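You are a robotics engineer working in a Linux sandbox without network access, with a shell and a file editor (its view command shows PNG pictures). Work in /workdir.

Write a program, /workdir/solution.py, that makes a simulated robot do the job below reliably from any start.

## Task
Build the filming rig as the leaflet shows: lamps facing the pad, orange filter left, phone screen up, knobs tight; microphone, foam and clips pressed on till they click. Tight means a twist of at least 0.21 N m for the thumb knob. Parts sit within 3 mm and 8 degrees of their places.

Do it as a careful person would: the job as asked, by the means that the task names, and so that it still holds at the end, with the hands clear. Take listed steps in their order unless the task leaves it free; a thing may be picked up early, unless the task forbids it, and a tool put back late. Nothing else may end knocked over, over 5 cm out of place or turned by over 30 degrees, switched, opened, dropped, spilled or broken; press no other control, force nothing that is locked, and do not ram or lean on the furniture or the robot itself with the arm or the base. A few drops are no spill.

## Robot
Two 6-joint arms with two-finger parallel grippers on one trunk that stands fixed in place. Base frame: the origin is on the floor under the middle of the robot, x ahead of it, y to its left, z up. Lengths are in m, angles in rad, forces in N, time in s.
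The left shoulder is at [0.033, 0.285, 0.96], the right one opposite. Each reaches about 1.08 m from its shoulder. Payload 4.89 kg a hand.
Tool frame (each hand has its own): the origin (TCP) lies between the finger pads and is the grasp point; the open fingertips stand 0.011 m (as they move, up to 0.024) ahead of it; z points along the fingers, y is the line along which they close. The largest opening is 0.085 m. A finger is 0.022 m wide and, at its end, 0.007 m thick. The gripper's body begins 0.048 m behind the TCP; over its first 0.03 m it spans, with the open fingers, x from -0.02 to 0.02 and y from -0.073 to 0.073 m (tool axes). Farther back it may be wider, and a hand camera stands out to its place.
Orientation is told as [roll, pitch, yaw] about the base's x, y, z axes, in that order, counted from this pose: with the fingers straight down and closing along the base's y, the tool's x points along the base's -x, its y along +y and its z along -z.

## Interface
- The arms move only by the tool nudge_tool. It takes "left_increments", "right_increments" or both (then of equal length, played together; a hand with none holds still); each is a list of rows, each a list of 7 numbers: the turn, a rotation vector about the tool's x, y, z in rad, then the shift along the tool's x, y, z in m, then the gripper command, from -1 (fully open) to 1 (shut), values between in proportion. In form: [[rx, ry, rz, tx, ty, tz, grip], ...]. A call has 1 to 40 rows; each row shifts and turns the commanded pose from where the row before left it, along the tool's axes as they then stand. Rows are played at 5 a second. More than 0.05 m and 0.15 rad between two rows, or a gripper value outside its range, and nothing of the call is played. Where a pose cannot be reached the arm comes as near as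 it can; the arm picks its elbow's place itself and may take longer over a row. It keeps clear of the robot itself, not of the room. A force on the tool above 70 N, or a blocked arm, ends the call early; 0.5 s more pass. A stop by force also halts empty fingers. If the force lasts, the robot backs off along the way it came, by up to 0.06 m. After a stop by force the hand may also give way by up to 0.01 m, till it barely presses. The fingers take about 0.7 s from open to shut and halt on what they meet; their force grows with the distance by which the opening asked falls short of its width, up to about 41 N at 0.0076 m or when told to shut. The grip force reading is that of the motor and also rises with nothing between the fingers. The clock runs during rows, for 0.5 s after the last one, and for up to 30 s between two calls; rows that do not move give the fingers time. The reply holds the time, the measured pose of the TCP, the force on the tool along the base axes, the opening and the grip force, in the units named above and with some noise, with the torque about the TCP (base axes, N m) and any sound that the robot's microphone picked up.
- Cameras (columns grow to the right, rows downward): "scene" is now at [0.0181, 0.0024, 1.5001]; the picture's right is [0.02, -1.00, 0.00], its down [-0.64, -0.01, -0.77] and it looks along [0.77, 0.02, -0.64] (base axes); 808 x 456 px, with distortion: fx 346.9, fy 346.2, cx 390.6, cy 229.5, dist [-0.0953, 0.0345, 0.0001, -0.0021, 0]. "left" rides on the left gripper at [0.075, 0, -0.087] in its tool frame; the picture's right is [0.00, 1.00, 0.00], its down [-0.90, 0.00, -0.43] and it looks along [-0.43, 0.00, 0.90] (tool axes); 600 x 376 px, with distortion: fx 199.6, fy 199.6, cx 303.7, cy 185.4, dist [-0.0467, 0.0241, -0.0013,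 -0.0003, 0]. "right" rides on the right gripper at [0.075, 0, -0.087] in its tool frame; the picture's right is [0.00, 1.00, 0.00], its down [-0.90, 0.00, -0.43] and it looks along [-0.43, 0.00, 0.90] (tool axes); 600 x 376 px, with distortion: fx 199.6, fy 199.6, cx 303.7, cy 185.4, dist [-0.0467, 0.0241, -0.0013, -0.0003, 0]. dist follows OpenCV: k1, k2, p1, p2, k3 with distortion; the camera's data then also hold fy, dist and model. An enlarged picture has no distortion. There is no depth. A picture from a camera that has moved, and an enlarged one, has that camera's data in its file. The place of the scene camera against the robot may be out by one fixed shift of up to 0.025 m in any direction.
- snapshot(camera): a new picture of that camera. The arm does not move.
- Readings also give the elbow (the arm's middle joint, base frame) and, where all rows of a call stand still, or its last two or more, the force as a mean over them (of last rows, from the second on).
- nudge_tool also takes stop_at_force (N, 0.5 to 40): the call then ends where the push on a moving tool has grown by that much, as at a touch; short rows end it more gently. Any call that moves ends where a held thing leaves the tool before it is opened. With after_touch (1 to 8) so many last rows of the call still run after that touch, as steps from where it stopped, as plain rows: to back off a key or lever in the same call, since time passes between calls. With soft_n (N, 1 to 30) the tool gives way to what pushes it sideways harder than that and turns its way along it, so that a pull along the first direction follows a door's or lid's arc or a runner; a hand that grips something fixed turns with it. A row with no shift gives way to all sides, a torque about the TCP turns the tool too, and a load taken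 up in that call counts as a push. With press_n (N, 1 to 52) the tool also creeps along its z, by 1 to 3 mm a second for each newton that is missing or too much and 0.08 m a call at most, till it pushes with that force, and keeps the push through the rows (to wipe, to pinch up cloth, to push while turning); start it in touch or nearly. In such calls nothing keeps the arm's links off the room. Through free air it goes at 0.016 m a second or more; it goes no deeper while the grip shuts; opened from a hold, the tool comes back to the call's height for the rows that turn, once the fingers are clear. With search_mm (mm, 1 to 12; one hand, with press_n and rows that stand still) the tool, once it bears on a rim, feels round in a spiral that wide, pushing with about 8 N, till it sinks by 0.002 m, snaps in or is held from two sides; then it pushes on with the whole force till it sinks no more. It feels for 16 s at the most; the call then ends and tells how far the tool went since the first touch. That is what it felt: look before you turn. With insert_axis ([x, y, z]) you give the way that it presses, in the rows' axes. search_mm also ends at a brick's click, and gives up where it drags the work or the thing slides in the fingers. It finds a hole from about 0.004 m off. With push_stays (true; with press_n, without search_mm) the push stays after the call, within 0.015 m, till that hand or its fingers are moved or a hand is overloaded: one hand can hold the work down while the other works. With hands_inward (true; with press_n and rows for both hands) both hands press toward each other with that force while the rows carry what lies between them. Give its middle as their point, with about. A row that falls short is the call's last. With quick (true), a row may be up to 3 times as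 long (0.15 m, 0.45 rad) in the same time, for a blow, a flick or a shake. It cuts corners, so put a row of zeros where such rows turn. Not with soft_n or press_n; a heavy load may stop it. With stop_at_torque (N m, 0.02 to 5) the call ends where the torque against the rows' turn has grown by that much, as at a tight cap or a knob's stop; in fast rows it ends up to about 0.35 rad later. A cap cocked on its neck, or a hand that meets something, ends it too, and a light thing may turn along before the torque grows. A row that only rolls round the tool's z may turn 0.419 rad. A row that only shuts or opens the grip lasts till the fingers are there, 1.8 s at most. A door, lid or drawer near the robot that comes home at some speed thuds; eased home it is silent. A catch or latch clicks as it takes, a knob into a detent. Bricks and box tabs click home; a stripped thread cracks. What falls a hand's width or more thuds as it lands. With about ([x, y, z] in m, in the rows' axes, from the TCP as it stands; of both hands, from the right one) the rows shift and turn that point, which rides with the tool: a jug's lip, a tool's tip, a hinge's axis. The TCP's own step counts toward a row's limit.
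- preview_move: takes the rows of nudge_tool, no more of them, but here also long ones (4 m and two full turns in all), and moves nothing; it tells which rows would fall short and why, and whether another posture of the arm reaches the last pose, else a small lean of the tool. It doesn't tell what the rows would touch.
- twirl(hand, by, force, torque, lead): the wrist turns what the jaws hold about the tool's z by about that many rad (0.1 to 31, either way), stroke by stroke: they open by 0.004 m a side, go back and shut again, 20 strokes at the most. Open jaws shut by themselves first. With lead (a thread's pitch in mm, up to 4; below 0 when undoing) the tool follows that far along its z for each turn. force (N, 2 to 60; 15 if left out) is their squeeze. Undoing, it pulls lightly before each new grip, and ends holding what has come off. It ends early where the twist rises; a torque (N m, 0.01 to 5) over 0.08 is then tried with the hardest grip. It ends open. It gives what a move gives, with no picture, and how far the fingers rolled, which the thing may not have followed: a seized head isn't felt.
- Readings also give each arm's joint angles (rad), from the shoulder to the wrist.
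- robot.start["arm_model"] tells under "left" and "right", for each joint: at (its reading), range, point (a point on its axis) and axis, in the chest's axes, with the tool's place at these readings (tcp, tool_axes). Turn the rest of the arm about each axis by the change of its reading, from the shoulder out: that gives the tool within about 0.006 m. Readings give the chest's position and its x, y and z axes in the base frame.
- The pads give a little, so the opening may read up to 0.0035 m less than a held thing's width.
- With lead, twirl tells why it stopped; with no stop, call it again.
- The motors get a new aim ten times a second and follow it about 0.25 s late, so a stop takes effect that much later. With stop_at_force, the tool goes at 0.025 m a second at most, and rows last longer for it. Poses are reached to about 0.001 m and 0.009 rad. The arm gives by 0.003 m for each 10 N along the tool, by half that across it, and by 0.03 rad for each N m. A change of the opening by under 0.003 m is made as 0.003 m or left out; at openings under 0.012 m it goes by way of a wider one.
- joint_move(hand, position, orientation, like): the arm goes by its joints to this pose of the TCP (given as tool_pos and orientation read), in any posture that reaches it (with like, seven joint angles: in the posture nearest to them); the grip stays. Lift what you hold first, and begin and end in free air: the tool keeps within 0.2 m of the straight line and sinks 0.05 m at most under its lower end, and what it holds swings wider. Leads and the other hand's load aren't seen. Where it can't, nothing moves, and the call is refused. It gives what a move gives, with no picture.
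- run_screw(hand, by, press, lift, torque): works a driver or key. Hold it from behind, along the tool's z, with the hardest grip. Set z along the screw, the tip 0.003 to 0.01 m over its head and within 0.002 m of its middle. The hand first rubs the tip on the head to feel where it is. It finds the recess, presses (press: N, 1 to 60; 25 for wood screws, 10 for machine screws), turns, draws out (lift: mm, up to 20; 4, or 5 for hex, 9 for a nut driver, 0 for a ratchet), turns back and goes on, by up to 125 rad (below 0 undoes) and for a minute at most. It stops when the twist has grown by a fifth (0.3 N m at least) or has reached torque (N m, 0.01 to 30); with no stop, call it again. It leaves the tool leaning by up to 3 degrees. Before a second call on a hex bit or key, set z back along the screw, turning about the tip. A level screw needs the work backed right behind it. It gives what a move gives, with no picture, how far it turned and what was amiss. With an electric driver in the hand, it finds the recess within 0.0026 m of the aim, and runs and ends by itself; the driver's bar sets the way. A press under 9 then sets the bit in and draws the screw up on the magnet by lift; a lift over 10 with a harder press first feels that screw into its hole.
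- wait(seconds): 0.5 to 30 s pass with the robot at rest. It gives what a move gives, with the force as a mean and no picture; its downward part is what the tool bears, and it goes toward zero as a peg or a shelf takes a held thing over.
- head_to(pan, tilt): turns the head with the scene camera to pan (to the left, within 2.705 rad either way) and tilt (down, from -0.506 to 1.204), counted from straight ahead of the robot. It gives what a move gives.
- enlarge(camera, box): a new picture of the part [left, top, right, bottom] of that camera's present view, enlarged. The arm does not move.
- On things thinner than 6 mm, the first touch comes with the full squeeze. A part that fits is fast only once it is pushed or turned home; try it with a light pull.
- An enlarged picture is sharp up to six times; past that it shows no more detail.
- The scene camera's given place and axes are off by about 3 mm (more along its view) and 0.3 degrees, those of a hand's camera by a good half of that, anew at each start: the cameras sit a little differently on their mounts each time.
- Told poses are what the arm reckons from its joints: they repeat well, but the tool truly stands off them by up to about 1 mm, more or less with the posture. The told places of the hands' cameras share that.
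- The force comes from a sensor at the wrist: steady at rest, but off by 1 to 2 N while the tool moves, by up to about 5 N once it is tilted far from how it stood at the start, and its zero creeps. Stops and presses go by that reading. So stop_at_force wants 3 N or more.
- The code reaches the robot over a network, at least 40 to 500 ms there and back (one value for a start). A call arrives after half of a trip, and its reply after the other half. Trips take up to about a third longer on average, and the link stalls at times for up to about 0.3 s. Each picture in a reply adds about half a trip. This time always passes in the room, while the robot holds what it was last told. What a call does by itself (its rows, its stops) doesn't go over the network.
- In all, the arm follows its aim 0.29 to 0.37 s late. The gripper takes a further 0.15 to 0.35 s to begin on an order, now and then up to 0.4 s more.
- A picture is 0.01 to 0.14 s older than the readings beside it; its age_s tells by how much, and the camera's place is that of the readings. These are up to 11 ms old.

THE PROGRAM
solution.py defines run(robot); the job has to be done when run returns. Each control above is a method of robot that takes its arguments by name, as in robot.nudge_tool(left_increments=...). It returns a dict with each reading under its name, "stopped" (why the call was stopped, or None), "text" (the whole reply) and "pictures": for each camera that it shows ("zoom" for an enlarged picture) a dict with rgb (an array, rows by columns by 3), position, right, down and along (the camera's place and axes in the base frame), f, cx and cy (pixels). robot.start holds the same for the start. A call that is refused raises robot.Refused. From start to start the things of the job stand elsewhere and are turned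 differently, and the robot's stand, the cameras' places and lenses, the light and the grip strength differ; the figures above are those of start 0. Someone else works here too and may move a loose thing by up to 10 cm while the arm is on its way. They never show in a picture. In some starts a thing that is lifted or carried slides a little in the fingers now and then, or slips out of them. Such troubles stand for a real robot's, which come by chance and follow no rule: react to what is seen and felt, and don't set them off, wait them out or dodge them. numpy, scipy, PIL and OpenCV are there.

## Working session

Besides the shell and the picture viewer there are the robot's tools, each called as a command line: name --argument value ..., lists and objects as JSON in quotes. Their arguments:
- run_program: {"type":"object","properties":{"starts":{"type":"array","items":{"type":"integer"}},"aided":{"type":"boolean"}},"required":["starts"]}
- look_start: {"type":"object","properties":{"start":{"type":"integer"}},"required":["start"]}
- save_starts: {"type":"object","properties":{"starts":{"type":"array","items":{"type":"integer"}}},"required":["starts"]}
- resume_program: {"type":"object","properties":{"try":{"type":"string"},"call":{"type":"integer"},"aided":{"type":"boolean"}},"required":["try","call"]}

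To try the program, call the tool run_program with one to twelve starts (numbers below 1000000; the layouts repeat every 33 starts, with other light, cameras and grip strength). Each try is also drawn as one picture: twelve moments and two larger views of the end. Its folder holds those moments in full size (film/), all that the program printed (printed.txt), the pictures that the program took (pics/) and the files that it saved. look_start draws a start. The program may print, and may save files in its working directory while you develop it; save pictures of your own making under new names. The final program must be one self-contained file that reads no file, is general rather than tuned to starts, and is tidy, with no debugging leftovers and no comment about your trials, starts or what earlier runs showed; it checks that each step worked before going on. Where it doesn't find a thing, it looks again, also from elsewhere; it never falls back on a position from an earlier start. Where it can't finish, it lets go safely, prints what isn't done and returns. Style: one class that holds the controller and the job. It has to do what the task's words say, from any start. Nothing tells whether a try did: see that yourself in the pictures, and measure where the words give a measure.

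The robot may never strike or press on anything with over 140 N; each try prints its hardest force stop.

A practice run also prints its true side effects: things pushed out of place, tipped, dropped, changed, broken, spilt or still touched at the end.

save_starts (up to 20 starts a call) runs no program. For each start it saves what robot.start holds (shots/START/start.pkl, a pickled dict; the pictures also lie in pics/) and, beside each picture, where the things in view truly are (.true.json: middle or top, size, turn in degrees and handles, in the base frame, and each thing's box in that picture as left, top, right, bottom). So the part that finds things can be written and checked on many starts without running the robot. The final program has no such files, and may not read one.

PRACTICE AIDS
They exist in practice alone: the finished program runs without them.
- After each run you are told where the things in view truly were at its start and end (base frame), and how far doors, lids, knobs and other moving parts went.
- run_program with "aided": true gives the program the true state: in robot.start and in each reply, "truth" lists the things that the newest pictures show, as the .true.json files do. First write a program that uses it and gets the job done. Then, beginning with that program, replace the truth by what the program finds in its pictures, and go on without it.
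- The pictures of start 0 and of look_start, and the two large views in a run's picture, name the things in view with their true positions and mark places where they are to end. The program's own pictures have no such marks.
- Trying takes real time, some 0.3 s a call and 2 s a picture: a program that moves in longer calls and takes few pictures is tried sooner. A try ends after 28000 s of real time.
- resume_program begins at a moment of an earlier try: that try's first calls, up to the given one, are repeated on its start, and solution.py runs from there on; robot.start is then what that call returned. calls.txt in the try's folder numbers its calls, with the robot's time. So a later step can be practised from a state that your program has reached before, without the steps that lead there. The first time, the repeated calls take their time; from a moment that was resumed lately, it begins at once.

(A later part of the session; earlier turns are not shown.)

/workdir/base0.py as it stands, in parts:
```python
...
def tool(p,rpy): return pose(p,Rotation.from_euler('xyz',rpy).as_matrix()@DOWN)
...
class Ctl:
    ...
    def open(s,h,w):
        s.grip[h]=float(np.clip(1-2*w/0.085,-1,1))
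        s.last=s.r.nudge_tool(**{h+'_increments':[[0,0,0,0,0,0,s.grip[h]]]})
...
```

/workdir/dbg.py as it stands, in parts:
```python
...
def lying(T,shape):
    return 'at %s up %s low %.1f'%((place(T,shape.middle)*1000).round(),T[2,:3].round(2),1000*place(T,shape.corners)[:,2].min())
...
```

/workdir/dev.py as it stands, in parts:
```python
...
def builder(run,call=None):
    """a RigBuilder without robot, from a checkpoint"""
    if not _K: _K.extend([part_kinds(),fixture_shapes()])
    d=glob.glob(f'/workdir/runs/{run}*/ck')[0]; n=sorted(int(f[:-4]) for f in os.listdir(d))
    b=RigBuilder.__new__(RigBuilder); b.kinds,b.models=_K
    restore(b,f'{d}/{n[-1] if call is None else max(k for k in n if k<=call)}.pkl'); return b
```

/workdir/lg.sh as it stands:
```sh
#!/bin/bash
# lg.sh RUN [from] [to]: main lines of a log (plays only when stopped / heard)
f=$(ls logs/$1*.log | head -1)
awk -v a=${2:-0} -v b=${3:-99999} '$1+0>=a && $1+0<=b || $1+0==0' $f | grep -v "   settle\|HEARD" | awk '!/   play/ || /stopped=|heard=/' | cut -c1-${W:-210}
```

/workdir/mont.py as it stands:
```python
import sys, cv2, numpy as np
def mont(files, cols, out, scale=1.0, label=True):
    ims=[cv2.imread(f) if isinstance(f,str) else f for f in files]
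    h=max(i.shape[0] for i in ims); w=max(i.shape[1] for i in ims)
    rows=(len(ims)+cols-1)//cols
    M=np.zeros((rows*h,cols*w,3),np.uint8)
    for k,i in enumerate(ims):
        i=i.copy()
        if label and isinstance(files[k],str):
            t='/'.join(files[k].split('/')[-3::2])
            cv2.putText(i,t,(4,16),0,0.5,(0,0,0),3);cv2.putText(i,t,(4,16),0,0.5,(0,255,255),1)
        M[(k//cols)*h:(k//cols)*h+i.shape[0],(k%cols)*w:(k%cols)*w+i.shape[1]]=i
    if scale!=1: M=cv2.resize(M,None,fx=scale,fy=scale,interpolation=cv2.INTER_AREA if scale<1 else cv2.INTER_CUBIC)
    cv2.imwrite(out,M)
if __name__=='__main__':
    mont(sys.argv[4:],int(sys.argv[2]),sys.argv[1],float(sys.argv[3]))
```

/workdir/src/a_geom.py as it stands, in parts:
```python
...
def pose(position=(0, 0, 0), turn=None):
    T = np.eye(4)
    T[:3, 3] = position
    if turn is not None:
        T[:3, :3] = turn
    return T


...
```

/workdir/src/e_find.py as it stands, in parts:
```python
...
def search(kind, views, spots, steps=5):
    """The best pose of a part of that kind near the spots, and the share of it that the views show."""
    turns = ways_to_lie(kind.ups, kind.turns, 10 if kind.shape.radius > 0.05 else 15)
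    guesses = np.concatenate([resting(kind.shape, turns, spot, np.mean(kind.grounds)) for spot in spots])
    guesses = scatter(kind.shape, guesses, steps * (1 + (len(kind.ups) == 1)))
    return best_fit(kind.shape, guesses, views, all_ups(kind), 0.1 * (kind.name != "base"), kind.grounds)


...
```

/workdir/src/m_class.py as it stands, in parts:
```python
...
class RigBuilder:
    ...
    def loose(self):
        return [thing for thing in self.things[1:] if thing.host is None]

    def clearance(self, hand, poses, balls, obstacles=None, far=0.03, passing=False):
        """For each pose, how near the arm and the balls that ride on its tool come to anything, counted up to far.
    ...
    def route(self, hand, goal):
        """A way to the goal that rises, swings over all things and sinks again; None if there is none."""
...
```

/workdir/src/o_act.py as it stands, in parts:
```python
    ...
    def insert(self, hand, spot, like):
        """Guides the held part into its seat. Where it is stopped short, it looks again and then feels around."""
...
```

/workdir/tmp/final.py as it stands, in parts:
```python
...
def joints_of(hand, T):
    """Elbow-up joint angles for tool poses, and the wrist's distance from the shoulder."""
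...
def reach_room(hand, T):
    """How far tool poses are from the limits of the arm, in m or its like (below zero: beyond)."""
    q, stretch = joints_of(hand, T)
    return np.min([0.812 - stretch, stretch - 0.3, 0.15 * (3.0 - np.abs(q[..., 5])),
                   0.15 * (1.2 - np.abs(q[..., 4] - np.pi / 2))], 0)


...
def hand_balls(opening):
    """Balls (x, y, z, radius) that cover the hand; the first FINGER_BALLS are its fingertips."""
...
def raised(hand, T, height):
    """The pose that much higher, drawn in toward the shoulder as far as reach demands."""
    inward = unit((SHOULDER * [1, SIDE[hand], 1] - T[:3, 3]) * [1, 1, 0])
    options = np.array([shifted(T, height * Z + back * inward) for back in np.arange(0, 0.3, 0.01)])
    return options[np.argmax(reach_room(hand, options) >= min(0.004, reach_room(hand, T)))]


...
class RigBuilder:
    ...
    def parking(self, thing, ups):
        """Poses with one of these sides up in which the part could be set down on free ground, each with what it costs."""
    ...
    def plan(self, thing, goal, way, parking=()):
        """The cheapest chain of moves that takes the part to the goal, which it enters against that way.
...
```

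```bash
cd /workdir; W=230 ./lg.sh 021_start0 44 60; echo; W=230 ./lg.sh 021_start0 190 200; echo;  W=230 ./lg.sh 021_start3 96 104; W=230 ./lg.sh 021_start3 136 162
```

```text
   0     0 ==== checkpoint base real 9 cpu 5
  45   134 pick pad left gap 78.2 support 1.00 d [ 0.7  0.2 -0.2] r [ 0.1 -0.   0. ]
  51   145 hold [1. 1. 1. 1.] d [-0.6 -0.1  0.6] r [ 0.   0.2 -0. ] open 58.0
  55   156   peek spread 0.38
  55   156 host base 2 support 0.92 d [ 1.54 -0.18  0.92] r [-0.11  0.03 -0.05] lean [0.03 0.11]
  56   158    play left 6 {} miss [3.4 0.2 5.1] [ 0.3 -0.   0.1] F [0.6 0.4 1.3] open 28.7 stopped=stopped in row 4 (left hand): the held thing left the tool; the commanded pose is now the measured one
  56   158 TROUBLE pad it slipped in the fingers
  56   158 ==== checkpoint pad real 136 cpu 49

   0     0 ==== checkpoint base real 9 cpu 5
 190   486 inspect foam support 0.87 of [0.87 0.88] d [-0.3 -1.7  0.8] r [ 1.   0.8 14. ] at [ 938. -245.  766.] up [-0.01  0.02  1.  ] low 748.5
 190   486 PLAN foam 0.56 right 1 tilt [13.72 14.93] w 30.00
 194   500 pick foam right gap 50.0 support 0.98 d [1.6 1.6 0. ] r [-0.1 -0.1  0. ]
 197   507    play right 1 {} miss [ 0.4 -0.2  0.1] [-0.2 -0.1  0.1] F [0.3 0.9 0.5] open 22.8 stopped=stopped in row 1 (right hand): the held thing left the tool; the commanded pose is now the measured one
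 197   507 TROUBLE foam the fingers did not close on it
 198   509 ==== checkpoint foam real 347 cpu 117

   0     0 ==== checkpoint base real 8 cpu 4
  96   283 inspect foam support 0.72 of [0.72 0.71] d [-0.7 -0.1  0.1] r [-0.  -0.2 -1. ] at [ 896. -332.  765.] up [ 0. -0.  1.] low 747.8
  96   283 PLAN foam 0.58 right 1 tilt [14.86 15.14] w 30.00
  99   291 pick foam right gap 50.0 support 1.00 d [-1.6 -1.2 -0. ] r [ 0. -0.  0.]
 102   300    play right 1 {} miss [ 0.2 -0.8 -0.1] [-0.3  0.  -0.2] F [-0.5 -0.7 -0.2] open 26.3 stopped=stopped in row 1 (right hand): the held thing left the tool; the commanded pose is now the measured one
 103   301    play right 9 {'stop_at_force': 20} miss [  0.1  -0.1 -18.7] [0. 0. 0.] F [-0.7 -0.7 -0.4] open 30.0 stopped=stopped in row 3 (right hand): the held thing left the tool; the commanded pose is now the measured one
 103   301 TROUBLE foam it slipped in the fingers
 104   303 ==== checkpoint foam real 199 cpu 46
   0     0 ==== checkpoint base real 8 cpu 4
 139   386 base 0.80 d [ 1.7 -0.4 -0.1] r [-0.  0.  0.] at [754.  18. 760.] up [-0.  0.  1.] low 739.6
 139   386   shares [0.76]
 139   386 stock bridge at [764. 390. 760.] up [-0.06 -0.01  1.  ] low 746.6 d [-0.3  0.2 -0.9] r [-0.4  0.1  0.1]
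 139   386   shares [0.77]
 139   386 stock phone at [ 731. -385.  761.] up [0. 0. 1.] low 756.4 d [-0.1  0.1 -0.7] r [   0.   -0. -180.]
 139   386   holder 0.32
 139   386   shares [0.42 0.38]
 139   386 stock orange filter at [769. 280. 774.] up [0.05 0.03 1.  ] low 748.0 d [ 0.1 -0.4  0.3] r [ 0.4  1.6 -1.2]
 139   386   holder 0.33
 139   386   shares [0.43 0.34]
 139   386 stock blue filter at [ 745. -279.  774.] up [0.04 0.   1.  ] low 747.7 d [ 0.1  1.3 -0.2] r [2.  0.1 2.4]
 139   386   holder 0.54
 139   386   holder 0.59
 139   386   shares [0.64 0.69]
 139   386 stock upright at [ 901. -193.  834.] up [-0. -0.  1.] low 748.1 d [-0.1 -0.3  0.1] r [-0.   0.  -1.8]
 139   386   holder 0.54
 139   386   shares [0.64]
 139   386 stock upright at [925. 198. 834.] up [ 0. -0.  1.] low 748.0 d [-8.9  9.8 -0. ] r [ 0.  -0.   1.8]
 139   386   shares [0.83]
 139   386 stock clip at [846. 202. 757.] up [ 0. -0.  1.] low 748.0 d [208.  533.3   4.1] r [  4.9   5.2 -91.7]
 139   386   shares [0.67]
 139   386 stock clip at [ 638. -331.  753.] up [-0.05 -0.11  0.99] low 739.5 d [-208.  -533.7   -4.3] r [  2.9  -7.  -87.7]
 139   386   shares [0.85]
 139   386 stock battery at [615. 328. 745.] up [ 1. -0. -0.] low 740.1 d [ 0.1 -0.3  0.1] r [-0.  -0.  -0.3]
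 139   386   shares [0.61]
 139   386 stock battery at [ 665. -442.  762.] up [0.19 0.2  0.96] low 740.0 d [-5.   1.8  3.1] r [ 8.7 13.3 -0.5]
 139   386   shares [0.84]
 139   386 stock lamp at [ 634. -179.  765.] up [-0.  0.  1.] low 740.1 d [ -18.2 -370.    -8. ] r [-0.   0.  -0.5]
 139   386   shares [0.56]
 139   386 stock lamp at [652. 191. 773.] up [-0. -0.  1.] low 748.2 d [ 17.  370.    8.1] r [ 0.  -0.   0.2]
 139   386   shares [0.68]
 139   386 stock knob at [ 532. -181.  760.] up [-0.4   0.15  0.9 ] low 748.0 d [-193.1    9.5    2.7] r [-2.9 25.2 -7.8]
 139   386   shares [0.63]
 139   386 stock knob at [ 726. -189.  757.] up [-0.  0.  1.] low 748.0 d [ -42.3 -354.9    0. ] r [0.  0.  8.9]
 140   386 hold [0.79 1.   0.84 1.  ] d [ 1.7 -0.1  1.2] r [-0.   0.5 -0. ] open 25.5
 145   428   peek spread 0.49
 145   428 host microphone 2 support 0.93 d [-1.3   1.63  0.3 ] r [-0.07  0.01  0.01] lean [-0.23 -0.16]
 147   431 hold [0.36 0.51 0.53 0.47] d [-2.  -0.2 14.4] r [  0.1 -43.3   0. ] open 28.5
 149   436 hold [0.61 0.53 0.73 0.5 ] d [ 3.4 -0.1 -5.6] r [ 0.  -6.4  0. ] open 29.6
 151   438 hold [0.65 0.48 0.51 0.55] d [-0.6 -0.3  0.2] r [0.1 0.5 0. ] open 29.6
 160   456    play right 27 {'stop_at_force': 6} miss [ 0.2 -0.5 25.2] [-0.1  0.3  0.1] F [-3.8 -2.4 -1.6] open 29.6 stopped=stopped in row 5 (right hand): FORCE
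 160   456 IN 0 6 short 17.2 off [ 0.4 -0.2 17.2] r [-0.3  0.1  0.1] F [-3.8 -2.4 -1.6]
 161   473 SEARCH ['time_s: 473.3', "right joints allow a turn about the tool's z of: [0.698, -5.411]", 'the right tool went since the first touch: [0.0003, 0.0003, -0.0047]']
 161   473 IN 0 14 short 11.9 off [ 0.5  1.5 11.9] r [ 0.6  0.7 -2.8] F [-4.4 -2.9  6.3]
```

```bash
cd /workdir; ls runs/021_start0; grep -n -i "left the tool" runs/021_start0/calls.txt | head; sed -n 54,58p runs/021_start0/calls.txt | cut -c1-400
```

```text
calls.txt
ck
film
film.png
ov
pics
printed.txt
solution.py
54 156.2 s nudge_tool
55 156.2 s enlarge
56 158.3 s nudge_tool
57 165.5 s nudge_tool
58 169.3 s nudge_tool
```

```bash
cd /workdir; python - <<'E'
import glob,re
for f in sorted(glob.glob('logs/0*.log')):
    L=open(f).read().splitlines(); on=False; out=[]
    for l in L:
        if 'pick foam' in l: on=True; out.append('| PICK')
        if on and ('checkpoint' in l): on=False
        if on:
            m=re.search(r'open (\d+\.\d)',l)
            if ' hold ' in l:
                d=re.search(r' d (\[.*?\]) r (\[.*?\])',l); out.append('H%s%s'%(re.sub(' +',' ',d[1]),m[1]))
            elif m and 'play' in l:
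                s=m[1]+('L' if 'left the tool' in l else '')+('*' if 'snap' in l else '')
                if not out or out[-1]!=s: out.append(s)
    if out: print(f[5:-4],' '.join(out)[:420])
E
```

```text
012_start15 | PICK 50.0 18.0
014_start15 | PICK 50.0 25.2 H[-0.8 0. 12.1]25.2 25.2 H[-6.7 0.1 9.3]25.2 25.2 H[-0.1 0. 0.3]25.2 25.2 29.2
016_start15 | PICK 50.0 27.2 H[-2.9 -0. 9.8]27.2 27.2 H[-0.5 0.1 5.2]27.2 27.2 H[ 0.1 -0. -0.3]27.2 27.2 28.9 H[ 0.7 -0.1 -0.1]28.9 42.5
017_start15 | PICK 50.0 25.2 H[1.1 0. 0.2]25.2 25.2 29.6 H[ 0. 0. -0.2]29.6 29.6 29.6* 29.6 40.5
019_start15 | PICK 50.0 25.8 H[0.2 0. 0.3]25.8 25.8 29.9 H[-0.3 0. 0.3]29.9 29.9 29.9* 45.2
020_start1 | PICK 50.4 25.3 H[-0.7 -0. -1.1]25.3 25.3 29.6 H[ 0.1 0.1 -0.6]29.6 29.6 29.6* 44.5
020_start2 | PICK 50.5 28.5L 25.5 H[ 1.2 -0. 1.1]25.5 25.5 29.5 H[-0.3 -0. 0.4]29.5 29.5 29.5* 45.2
020_start26 | PICK 50.5 50.9 50.5 25.5 H[-5.9 0.1 19.4]25.5 25.5 H[ 0.1 -0. 0. ]25.5 25.5 18.6 33.8 | PICK 36.9 25.8 25.1 H[ 0.2 -0.1 0.1]25.1 25.5 28.9 H[ 0. -0. -0.2]28.9 29.3 28.9 H[ 0.1 -0. -0.2]28.9 28.9 H[ 0.1 0. -0.2]28.9 28.9 H[ 0.2 0. -0.4]28.9 28.9 H[ 0.1 0. -0.2]28.9 28.9 H[ 0.1 0. -0.2]28.9 28.9 H[ 0.1 -0. -0.2]28.9 28.9 H[ 0.1 -0. -0.1]28.9 28.9 H[ 0.1 0. -0.1]28.9 28.9 29.3* 44.5
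020_start3 | PICK 50.3 25.2 H[-0.6 -0. -1. ]25.2 25.2 29.2 H[ 0.1 0. -0.4]29.2 29.6 H[0. 0. 0.1]29.6 29.6 H[ 0. 0. -0.]29.6 29.6 H[ 0. -0. -0.]29.6 29.6 H[-0. -0. -0.]29.6 29.6 H[ 0. -0. 0.]29.6 29.6 29.6* 44.8
020_start7 | PICK 50.7 50.3 26.0 25.6 H[-0.1 -0.1 -0.3]25.6 25.6 29.6 H[0.1 0. 6.6]29.6 29.6 H[-0.1 -0. 0. ]29.6 29.6 29.6* 44.8
021_start0 | PICK 50.3 22.8L 26.0
021_start26 | PICK 50.5 25.5 H[ 1.5 -0. 0.3]25.5 25.5 29.6 H[-0.8 0. -1.3]29.6 29.6 29.6* 45.2
021_start3 | PICK 50.3 26.3L 30.0L 25.5 | PICK 49.6 25.9 H[-0.2 -0. 0.4]25.9 25.9 29.6 H[-0.1 0. -0. ]29.6 29.6 29.6* 44.4
021_start7 | PICK 50.7 26.0 25.6 H[-0.2 0. -0.5]25.6 25.6 29.6 H[-1.6 0.1 8.6]29.6 29.6 H[ 0. -0. -0.1]29.6 29.6 29.6* 44.8
```

```bash
cd /workdir; ls runs/021_start3/ov/*hold0.jpg | tr '\n' ' '; python mont.py tmp/m.png 4 0.62 runs/021_start3/ov/014[0-9]_hold0.jpg runs/021_start3/ov/0151_hold0.jpg runs/021_start3/ov/018[0-2]_hold0.jpg runs/021_start7/ov/012[0-3]_hold0.jpg
```

```text
runs/021_start3/ov/0050_hold0.jpg runs/021_start3/ov/0056_hold0.jpg runs/021_start3/ov/0075_hold0.jpg runs/021_start3/ov/0081_hold0.jpg runs/021_start3/ov/0140_hold0.jpg runs/021_start3/ov/0147_hold0.jpg runs/021_start3/ov/0149_hold0.jpg runs/021_start3/ov/0151_hold0.jpg runs/021_start3/ov/0169_hold0.jpg runs/021_start3/ov/0180_hold0.jpg runs/021_start3/ov/0182_hold0.jpg runs/021_start3/ov/0199_hold0.jpg runs/021_start3/ov/0205_hold0.jpg runs/021_start3/ov/0226_hold0.jpg runs/021_start3/ov/0232_hold0.jpg runs/021_start3/ov/0256_hold0.jpg runs/021_start3/ov/0262_hold0.jpg runs/021_start3/ov/0286_hold0.jpg runs/021_start3/ov/0292_hold0.jpg 
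```

View /workdir/tmp/m.png

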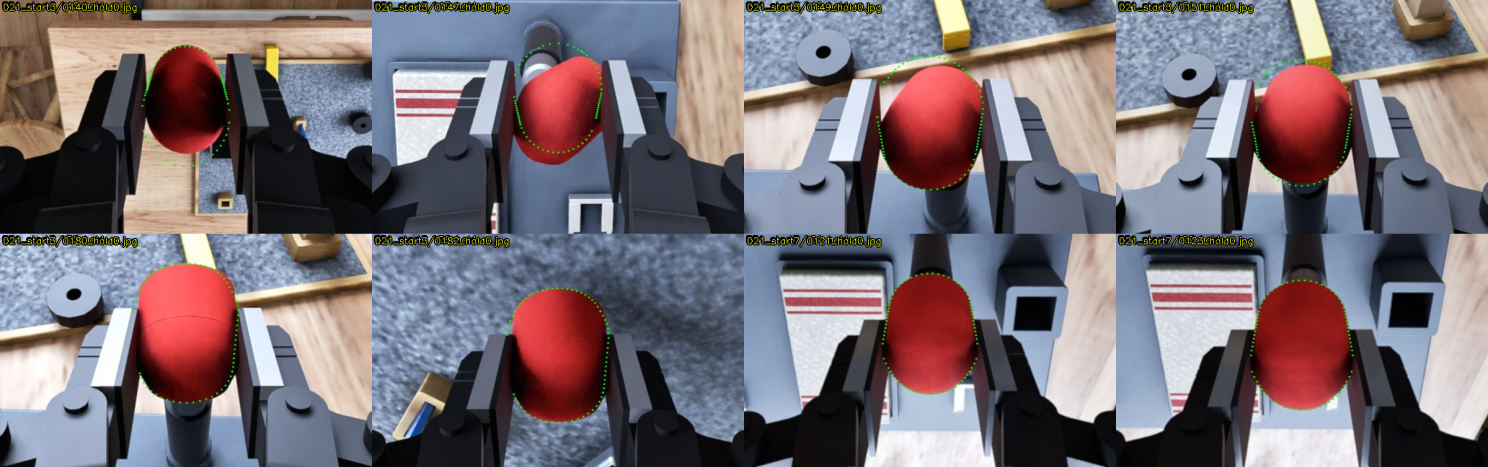

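```bash
cd /workdir; grep -h "left the tool" logs/*.log | cut -c1-130 | sed 's/miss.*F/F/' ; grep -h -A12 "pick .* filter" logs/019*15.log logs/020*.log | grep " hold" | cut -c1-110; W=150 ./lg.sh 021_start3 300 306; ls runs/021_start3/ck | tr '\n' ' '; cat dev.py load.py ed.py
```

```text
 331   749    play left 5 {} F [-0.3 -0.2  0.5] open 0.0 stopped=stopped in row 4 (left han
 454  1074    play left 23 {} F [-0.4  0.   0.2] open 22.4 stopped=stopped in row 7 (lef
 164   341    play right 1 {} F [ 2.   1.8 -0.7] open 28.5 stopped=stopped in row 1 (right han
 783  2064    play left 14 {} F [-0.9  0.3  0.3] open 0.0 stopped=stopped in row 13 (left hand
 445   950    play left 31 {} F [ 0.  -0.9 -1.8] open 41.6 stopped=stopped in row 31 (left han
  56   158    play left 6 {} F [0.6 0.4 1.3] open 28.7 stopped=stopped in row 4 (left hand): t
 197   507    play right 1 {} F [0.3 0.9 0.5] open 22.8 stopped=stopped in row 1 (right han
 102   300    play right 1 {} F [-0.5 -0.7 -0.2] open 26.3 stopped=stopped in row 1 (right 
 103   301    play right 9 {'stop_at_force': 20} F [-0.7 -0.7 -0.4] open 30.0 stopped=stopped 
 253   634 hold [0.96 0.97 0.94] d [-0.1 -0.3 -0.1] r [ 0.2  0.1 -0.1] open 3.1
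 283   714 hold [0.83 0.71 0.68] d [-0.4  0.  -0.2] r [0.1 0.1 0. ] open 3.1
 372   904 hold [0.66 0.93 0.92 0.92] d [-44.7   0.1  -2. ] r [ -0.1 -83.8   0.1] open 3.5
 374   909 hold [0.79 0.85 0.88 0.88] d [ 0.1 -0.   0. ] r [ 0. -0.  0.] open 3.5
 391   950 hold [0.9  1.   0.92 0.85] d [ 0.6 -0.2  0.4] r [ 0.3  0.1 -0.1] open 3.2
 397   961 hold [0.85 0.85 0.78 0.8 ] d [0.2 0.1 0.1] r [-0.   0.1  0. ] open 3.2
 316   664 hold [0.8  0.74 0.96 0.75] d [0.1 0.2 0.2] r [-0.1 -0.3  0.1] open 3.2
 351   736 hold [0.96 0.79 0.77 0.87] d [0.4 0.5 0.3] r [-0.5 -0.1  0.1] open 3.2
 357   745 hold [0.95 0.91 0.9  0.92] d [-0.  -0.1  0.1] r [-0.1 -0.  -0.1] open 3.2
 782  2059 hold [0.88 0.92 0.85 0.91] d [0.1 0.1 0.1] r [-0.1 -0.1  0.1] open 3.0
 912  2422 hold [0.93 0.87 0.96 0.92] d [-0.1  0.1  0. ] r [-0.1 -0.2  0.1] open 3.4
 918  2434 hold [1.   0.96 0.97 0.89] d [ 0.   0.3 -0. ] r [-0.3 -0.   0.1] open 3.0
 305   657 hold [0.94 0.87 0.85 0.89] d [ 0.8 -0.2  0.3] r [ 0.4 -0.1 -0.1] open 3.2
 336   722 hold [0.97 0.73 0.83 0.67] d [-0.5  0.1 -0.1] r [-0.2 -0.3  0. ] open 3.2
 342   731 hold [0.99 0.9  0.91 0.93] d [-0.1  0.2  0. ] r [-0.1 -0.2  0. ] open 3.2
   0     0 ==== checkpoint base real 8 cpu 4
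 304   839 inspect battery support 0.99 of [1.   0.99] d [-0.2  0.4 -0.9] r [-0.2  0.5 -0.2] at [615. 328. 745.] up [ 1.   -0.01  0.01] low 739.0
 304   839 PLAN left battery 2.07 right 1 tilt [59.58 30.44] w 26.70
 306   849 TROUBLE battery no free way for the arm
 306   849 ==== checkpoint battery real 531 cpu 94
0.pkl 104.pkl 186.pkl 213.pkl 242.pkl 272.pkl 299.pkl 306.pkl 347.pkl 38.pkl 388.pkl 429.pkl 470.pkl 511.pkl 552.pkl 595.pkl 62.pkl 92.pkl import sys; sys.path.insert(0,'/workdir')
import load
from load import *
import pickle,glob,json,time
from mont import mont
NAMES={'rig base':'base','linen stage pad':'pad','shoe lamp':'lamp','lamp battery':'battery','orange lamp filter':'orange filter','blue lamp filter':'blue filter','rig upright':'upright','phone bridge':'bridge','phone':'phone','microphone':'microphone','foam windshield':'foam','thumb knob':'knob','phone clip':'clip'}
def truth(s):
    out=[]
    for c in ('scene','left','right'):
        for t in json.load(open(f'/workdir/shots/{s%33}/pics/000_{c}.true.json'))['things']:
            if t['name'] in NAMES and not any(o['centre']==t['centre'] for o in out): out.append(dict(t,kind=NAMES[t['name']]))
    return out
def view_of(v,cam=None):
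    w=make_view(dict(rgb=v['rgb'],f=v['f'],cx=v['centre'][0]+.5,cy=v['centre'][1]+.5),v['pose'] if cam is None else cam); w.tool=v['tool']; return w
def overlay(view,things,scale=1,labels=()):
    im=cv2.resize(view.rgb[...,::-1],None,fx=scale,fy=scale,interpolation=cv2.INTER_CUBIC)
    for sh,T in things:
        i=visible_edges(sh,T,view)
        for u,v in (project(view,place(T,sh.edge[i]))[0]+.5)*scale-.5: cv2.circle(im,(int(u*8),int(v*8)),5,(0,255,0),-1,cv2.LINE_AA,3)
    return im
_tips=None
def survey_of(s):
    global _tips
    _tips=_tips or fixture_shapes()['fingertips']
    d=pickle.load(open(f'/workdir/data/s{s}.pkl','rb')); M={}
    for h in SIDE:
        v=view_of(d[h]['pics'][0]); T,_=refine(_tips,v.tool,[v],[.003]*3+[.004]*3,reaches=(5,4,3,2,1.2,.7,.4)); M[h]=inv(T)@v.pose
    V=[]
    for i,v in enumerate(d['survey']):
        h='right' if i<9 else 'left'; w=view_of(v,v['tool']@M[h]); w.hand=h; V.append(w)
    return V
STARTS=sorted(int(f.split('/s')[-1][:-4]) for f in glob.glob('/workdir/data/s*.pkl'))
def ortho(V,z,x0=.55,x1=1.1,y0=-.62,y1=.72,res=.001):
    xs=np.arange(x1,x0,-res); ys=np.arange(y1,y0,-res)
    P=np.stack(np.broadcast_arrays(xs[:,None],ys[None],z),-1); best=np.full(P.shape[:2],-1.); im=np.zeros(P.shape,np.uint8)
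    for v in V:
        px=project(v,P)[0]; q=-unit(P-v.pose[:3,3])[...,2]*in_frame(v,px); m=q>np.maximum(best,0)
        im[m]=cv2.remap(v.rgb[...,::-1].copy(),px.astype(np.float32),None,cv2.INTER_LINEAR)[m]; best[m]=q[m]
    return im
def toneview(v):
    col={'red':(0,0,255),'orange':(0,128,255),'yellow':(0,255,255),'green':(0,255,0),'blue':(255,0,0),'white':(255,255,255),'dark':(160,0,160),'hole':(0,0,0)}
    im=np.full(v.rgb.shape,110.)
    for t,c in col.items():
        a=np.clip(v.tones[...,TONES.index(t)]/50,0,1)[...,None]; im=im*(1-a)+a*np.array(c)
    return im.astype(np.uint8)
def grainview(v):
    g=v.grain; h=np.dstack([(np.arctan2(g[...,1],g[...,0])+np.pi)*90/np.pi,np.full(g.shape[:2],255),np.linalg.norm(g,axis=2)*255]).astype(np.uint8); return cv2.cvtColor(h,cv2.COLOR_HSV2BGR)

def load_ov(f,models=None):
    """views, poses of an overlay pickle"""
    import pickle,cv2,load
    vs,Ts=pickle.load(open(f,'rb')); out=[]
    for v in vs:
        bl=[] if models is None else [(models[n],T) for n,T in zip(('finger','finger','palm'),v['blockers'])]
        w=load.make_view(dict(rgb=cv2.imdecode(v['rgb'],1),f=v['f'],cx=v['centre'][0]+.5,cy=v['centre'][1]+.5),v['pose'],bl); w.tool=v['tool']; out.append(w)
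    return out,Ts

_K=[]
def builder(run,call=None):
    """a RigBuilder without robot, from a checkpoint"""
    if not _K: _K.extend([part_kinds(),fixture_shapes()])
    d=glob.glob(f'/workdir/runs/{run}*/ck')[0]; n=sorted(int(f[:-4]) for f in os.listdir(d))
    b=RigBuilder.__new__(RigBuilder); b.kinds,b.models=_K
    restore(b,f'{d}/{n[-1] if call is None else max(k for k in n if k<=call)}.pkl'); return b
import glob as _g
SRC=''.join(open(f).read() for f in sorted(_g.glob('/workdir/src/*.py')))+open('/workdir/dbg.py').read()
import linecache; linecache.cache['rig']=(len(SRC),None,SRC.splitlines(True),'rig')
exec(compile(SRC,'rig','exec'))
np.set_printoptions(precision=2,suppress=True,linewidth=170)
import re,glob
def _where(test):
    hits=[p for p in sorted(glob.glob('/workdir/src/*.py')) if test(open(p).read())]
    return hits[0] if len(hits)==1 else None
def sub(*pairs):
    """replaces unique texts anywhere in src; reports and goes on where it can't"""
    for a,b in zip(pairs[::2],pairs[1::2]):
        p=_where(lambda s:a in s)
        if not p or open(p).read().count(a)!=1: print('!! NOT REPLACED:',a[:150]); continue
        s=open(p).read(); open(p,'w').write(s.replace(a,b))
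def fn(name,text):
    """replaces the function or method of that name"""
    pat=r'(?m)^( *)def '+name+r'\('; p=_where(lambda s:re.search(pat,s))
    if not p: print('!! NO FUNCTION',name); return
    s=open(p).read(); m=re.search(pat,s)
    e=re.search(r'\n\n+(?= {0,%d}\S)'%len(m[1]),s[m.end():])
    end=m.end()+e.start() if e else len(s.rstrip('\n'))
    open(p,'w').write(s[:m.start()]+text.strip('\n')+s[end:] if text.strip() else s[:m.start()]+s[end:].lstrip('\n'))
```

```bash
cd /workdir; cat > tmp/t.py <<'E'
import sys; sys.path.insert(0,'/workdir')
from dev import *
b=builder('021_start3',306)
th=[t for t in b.loose() if t.kind.name=='battery'][0]; spot=[s for s in b.steps[5] if s.part is None][0]
seat,way=b.seat(spot)
print(lying(th.pose,th.shape), th.pose[:3,:3], 'front',b.front, seat[:3,3])
for park in ((),b.parking(th,th.kind.stands)):
    c,m=b.plan(th,seat,way,park); tool=th.pose@m.grip; print(c,m.hand.name,m.count,tool[:3,2],tool[:3,0])
    goal=tool@pose(-APPROACH*Z); h=m.hand
    for hh in (0,.03,.07,.12,.18,.26):
        T=raised(h.name,goal,hh) if hh else goal
        balls=hand_balls(.046)
        print(hh,T[:3,3],reach_room(h.name,T),b.clearance(h,T[None],balls,passing=True),b.clearance(h,T[None],balls,[],far=.1,passing=True),np.degrees(joints_of(h.name,T)[0]))
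    print(np.degrees(joints_of(h.name,h.aim)[0]), b.route(h,goal) is not None)
E
OMP_NUM_THREADS=1 python tmp/t.py
```

```text
at [615. 328. 745.] up [ 1.   -0.01  0.01] low 739.0 [[ 0.01  0.26 -0.97]
 [ 0.    0.97  0.26]
 [ 1.   -0.01  0.01]] front 0.5966383699131632 [ 0.65 -0.01  0.77]
2.0696143040657042 right 1 [ 0.83 -0.23 -0.51] [ 0.49 -0.13  0.86]
0 [0.55 0.35 0.79] 0.030057626522519098 [0.03] [0.03] [  61.98   77.97   38.67  137.14   32.73 -114.3 ]
0.03 [0.55 0.35 0.82] 0.030057626522519098 [0.03] [0.06] [  61.98   75.19   39.85  135.53   32.73 -114.3 ]
0.07 [0.55 0.35 0.86] 0.030057626522519098 [0.03] [0.08] [  61.98   71.82   40.64  132.96   32.73 -114.3 ]
0.12 [0.55 0.35 0.91] 0.030057626522519098 [0.03] [0.03] [  61.98   68.19   40.43  129.12   32.73 -114.3 ]
0.18 [0.55 0.35 0.97] 0.030057626522519098 [-0.03] [-0.03] [  61.98   64.7    38.39  123.6    32.73 -114.3 ]
0.26 [0.55 0.35 1.05] 0.026701675624013044 [-0.11] [-0.11] [  61.98   61.93   32.05  114.48   32.73 -114.3 ]
[-28.01 -24.23 106.27  82.12  89.85 -28.01] False
2.0696143040657042 right 1 [ 0.83 -0.23 -0.51] [ 0.49 -0.13  0.86]
0 [0.55 0.35 0.79] 0.030057626522519098 [0.03] [0.03] [  61.98   77.97   38.67  137.14   32.73 -114.3 ]
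0.03 [0.55 0.35 0.82] 0.030057626522519098 [0.03] [0.06] [  61.98   75.19   39.85  135.53   32.73 -114.3 ]
0.07 [0.55 0.35 0.86] 0.030057626522519098 [0.03] [0.08] [  61.98   71.82   40.64  132.96   32.73 -114.3 ]
0.12 [0.55 0.35 0.91] 0.030057626522519098 [0.03] [0.03] [  61.98   68.19   40.43  129.12   32.73 -114.3 ]
0.18 [0.55 0.35 0.97] 0.030057626522519098 [-0.03] [-0.03] [  61.98   64.7    38.39  123.6    32.73 -114.3 ]
0.26 [0.55 0.35 1.05] 0.026701675624013044 [-0.11] [-0.11] [  61.98   61.93   32.05  114.48   32.73 -114.3 ]
[-28.01 -24.23 106.27  82.12  89.85 -28.01] False
```

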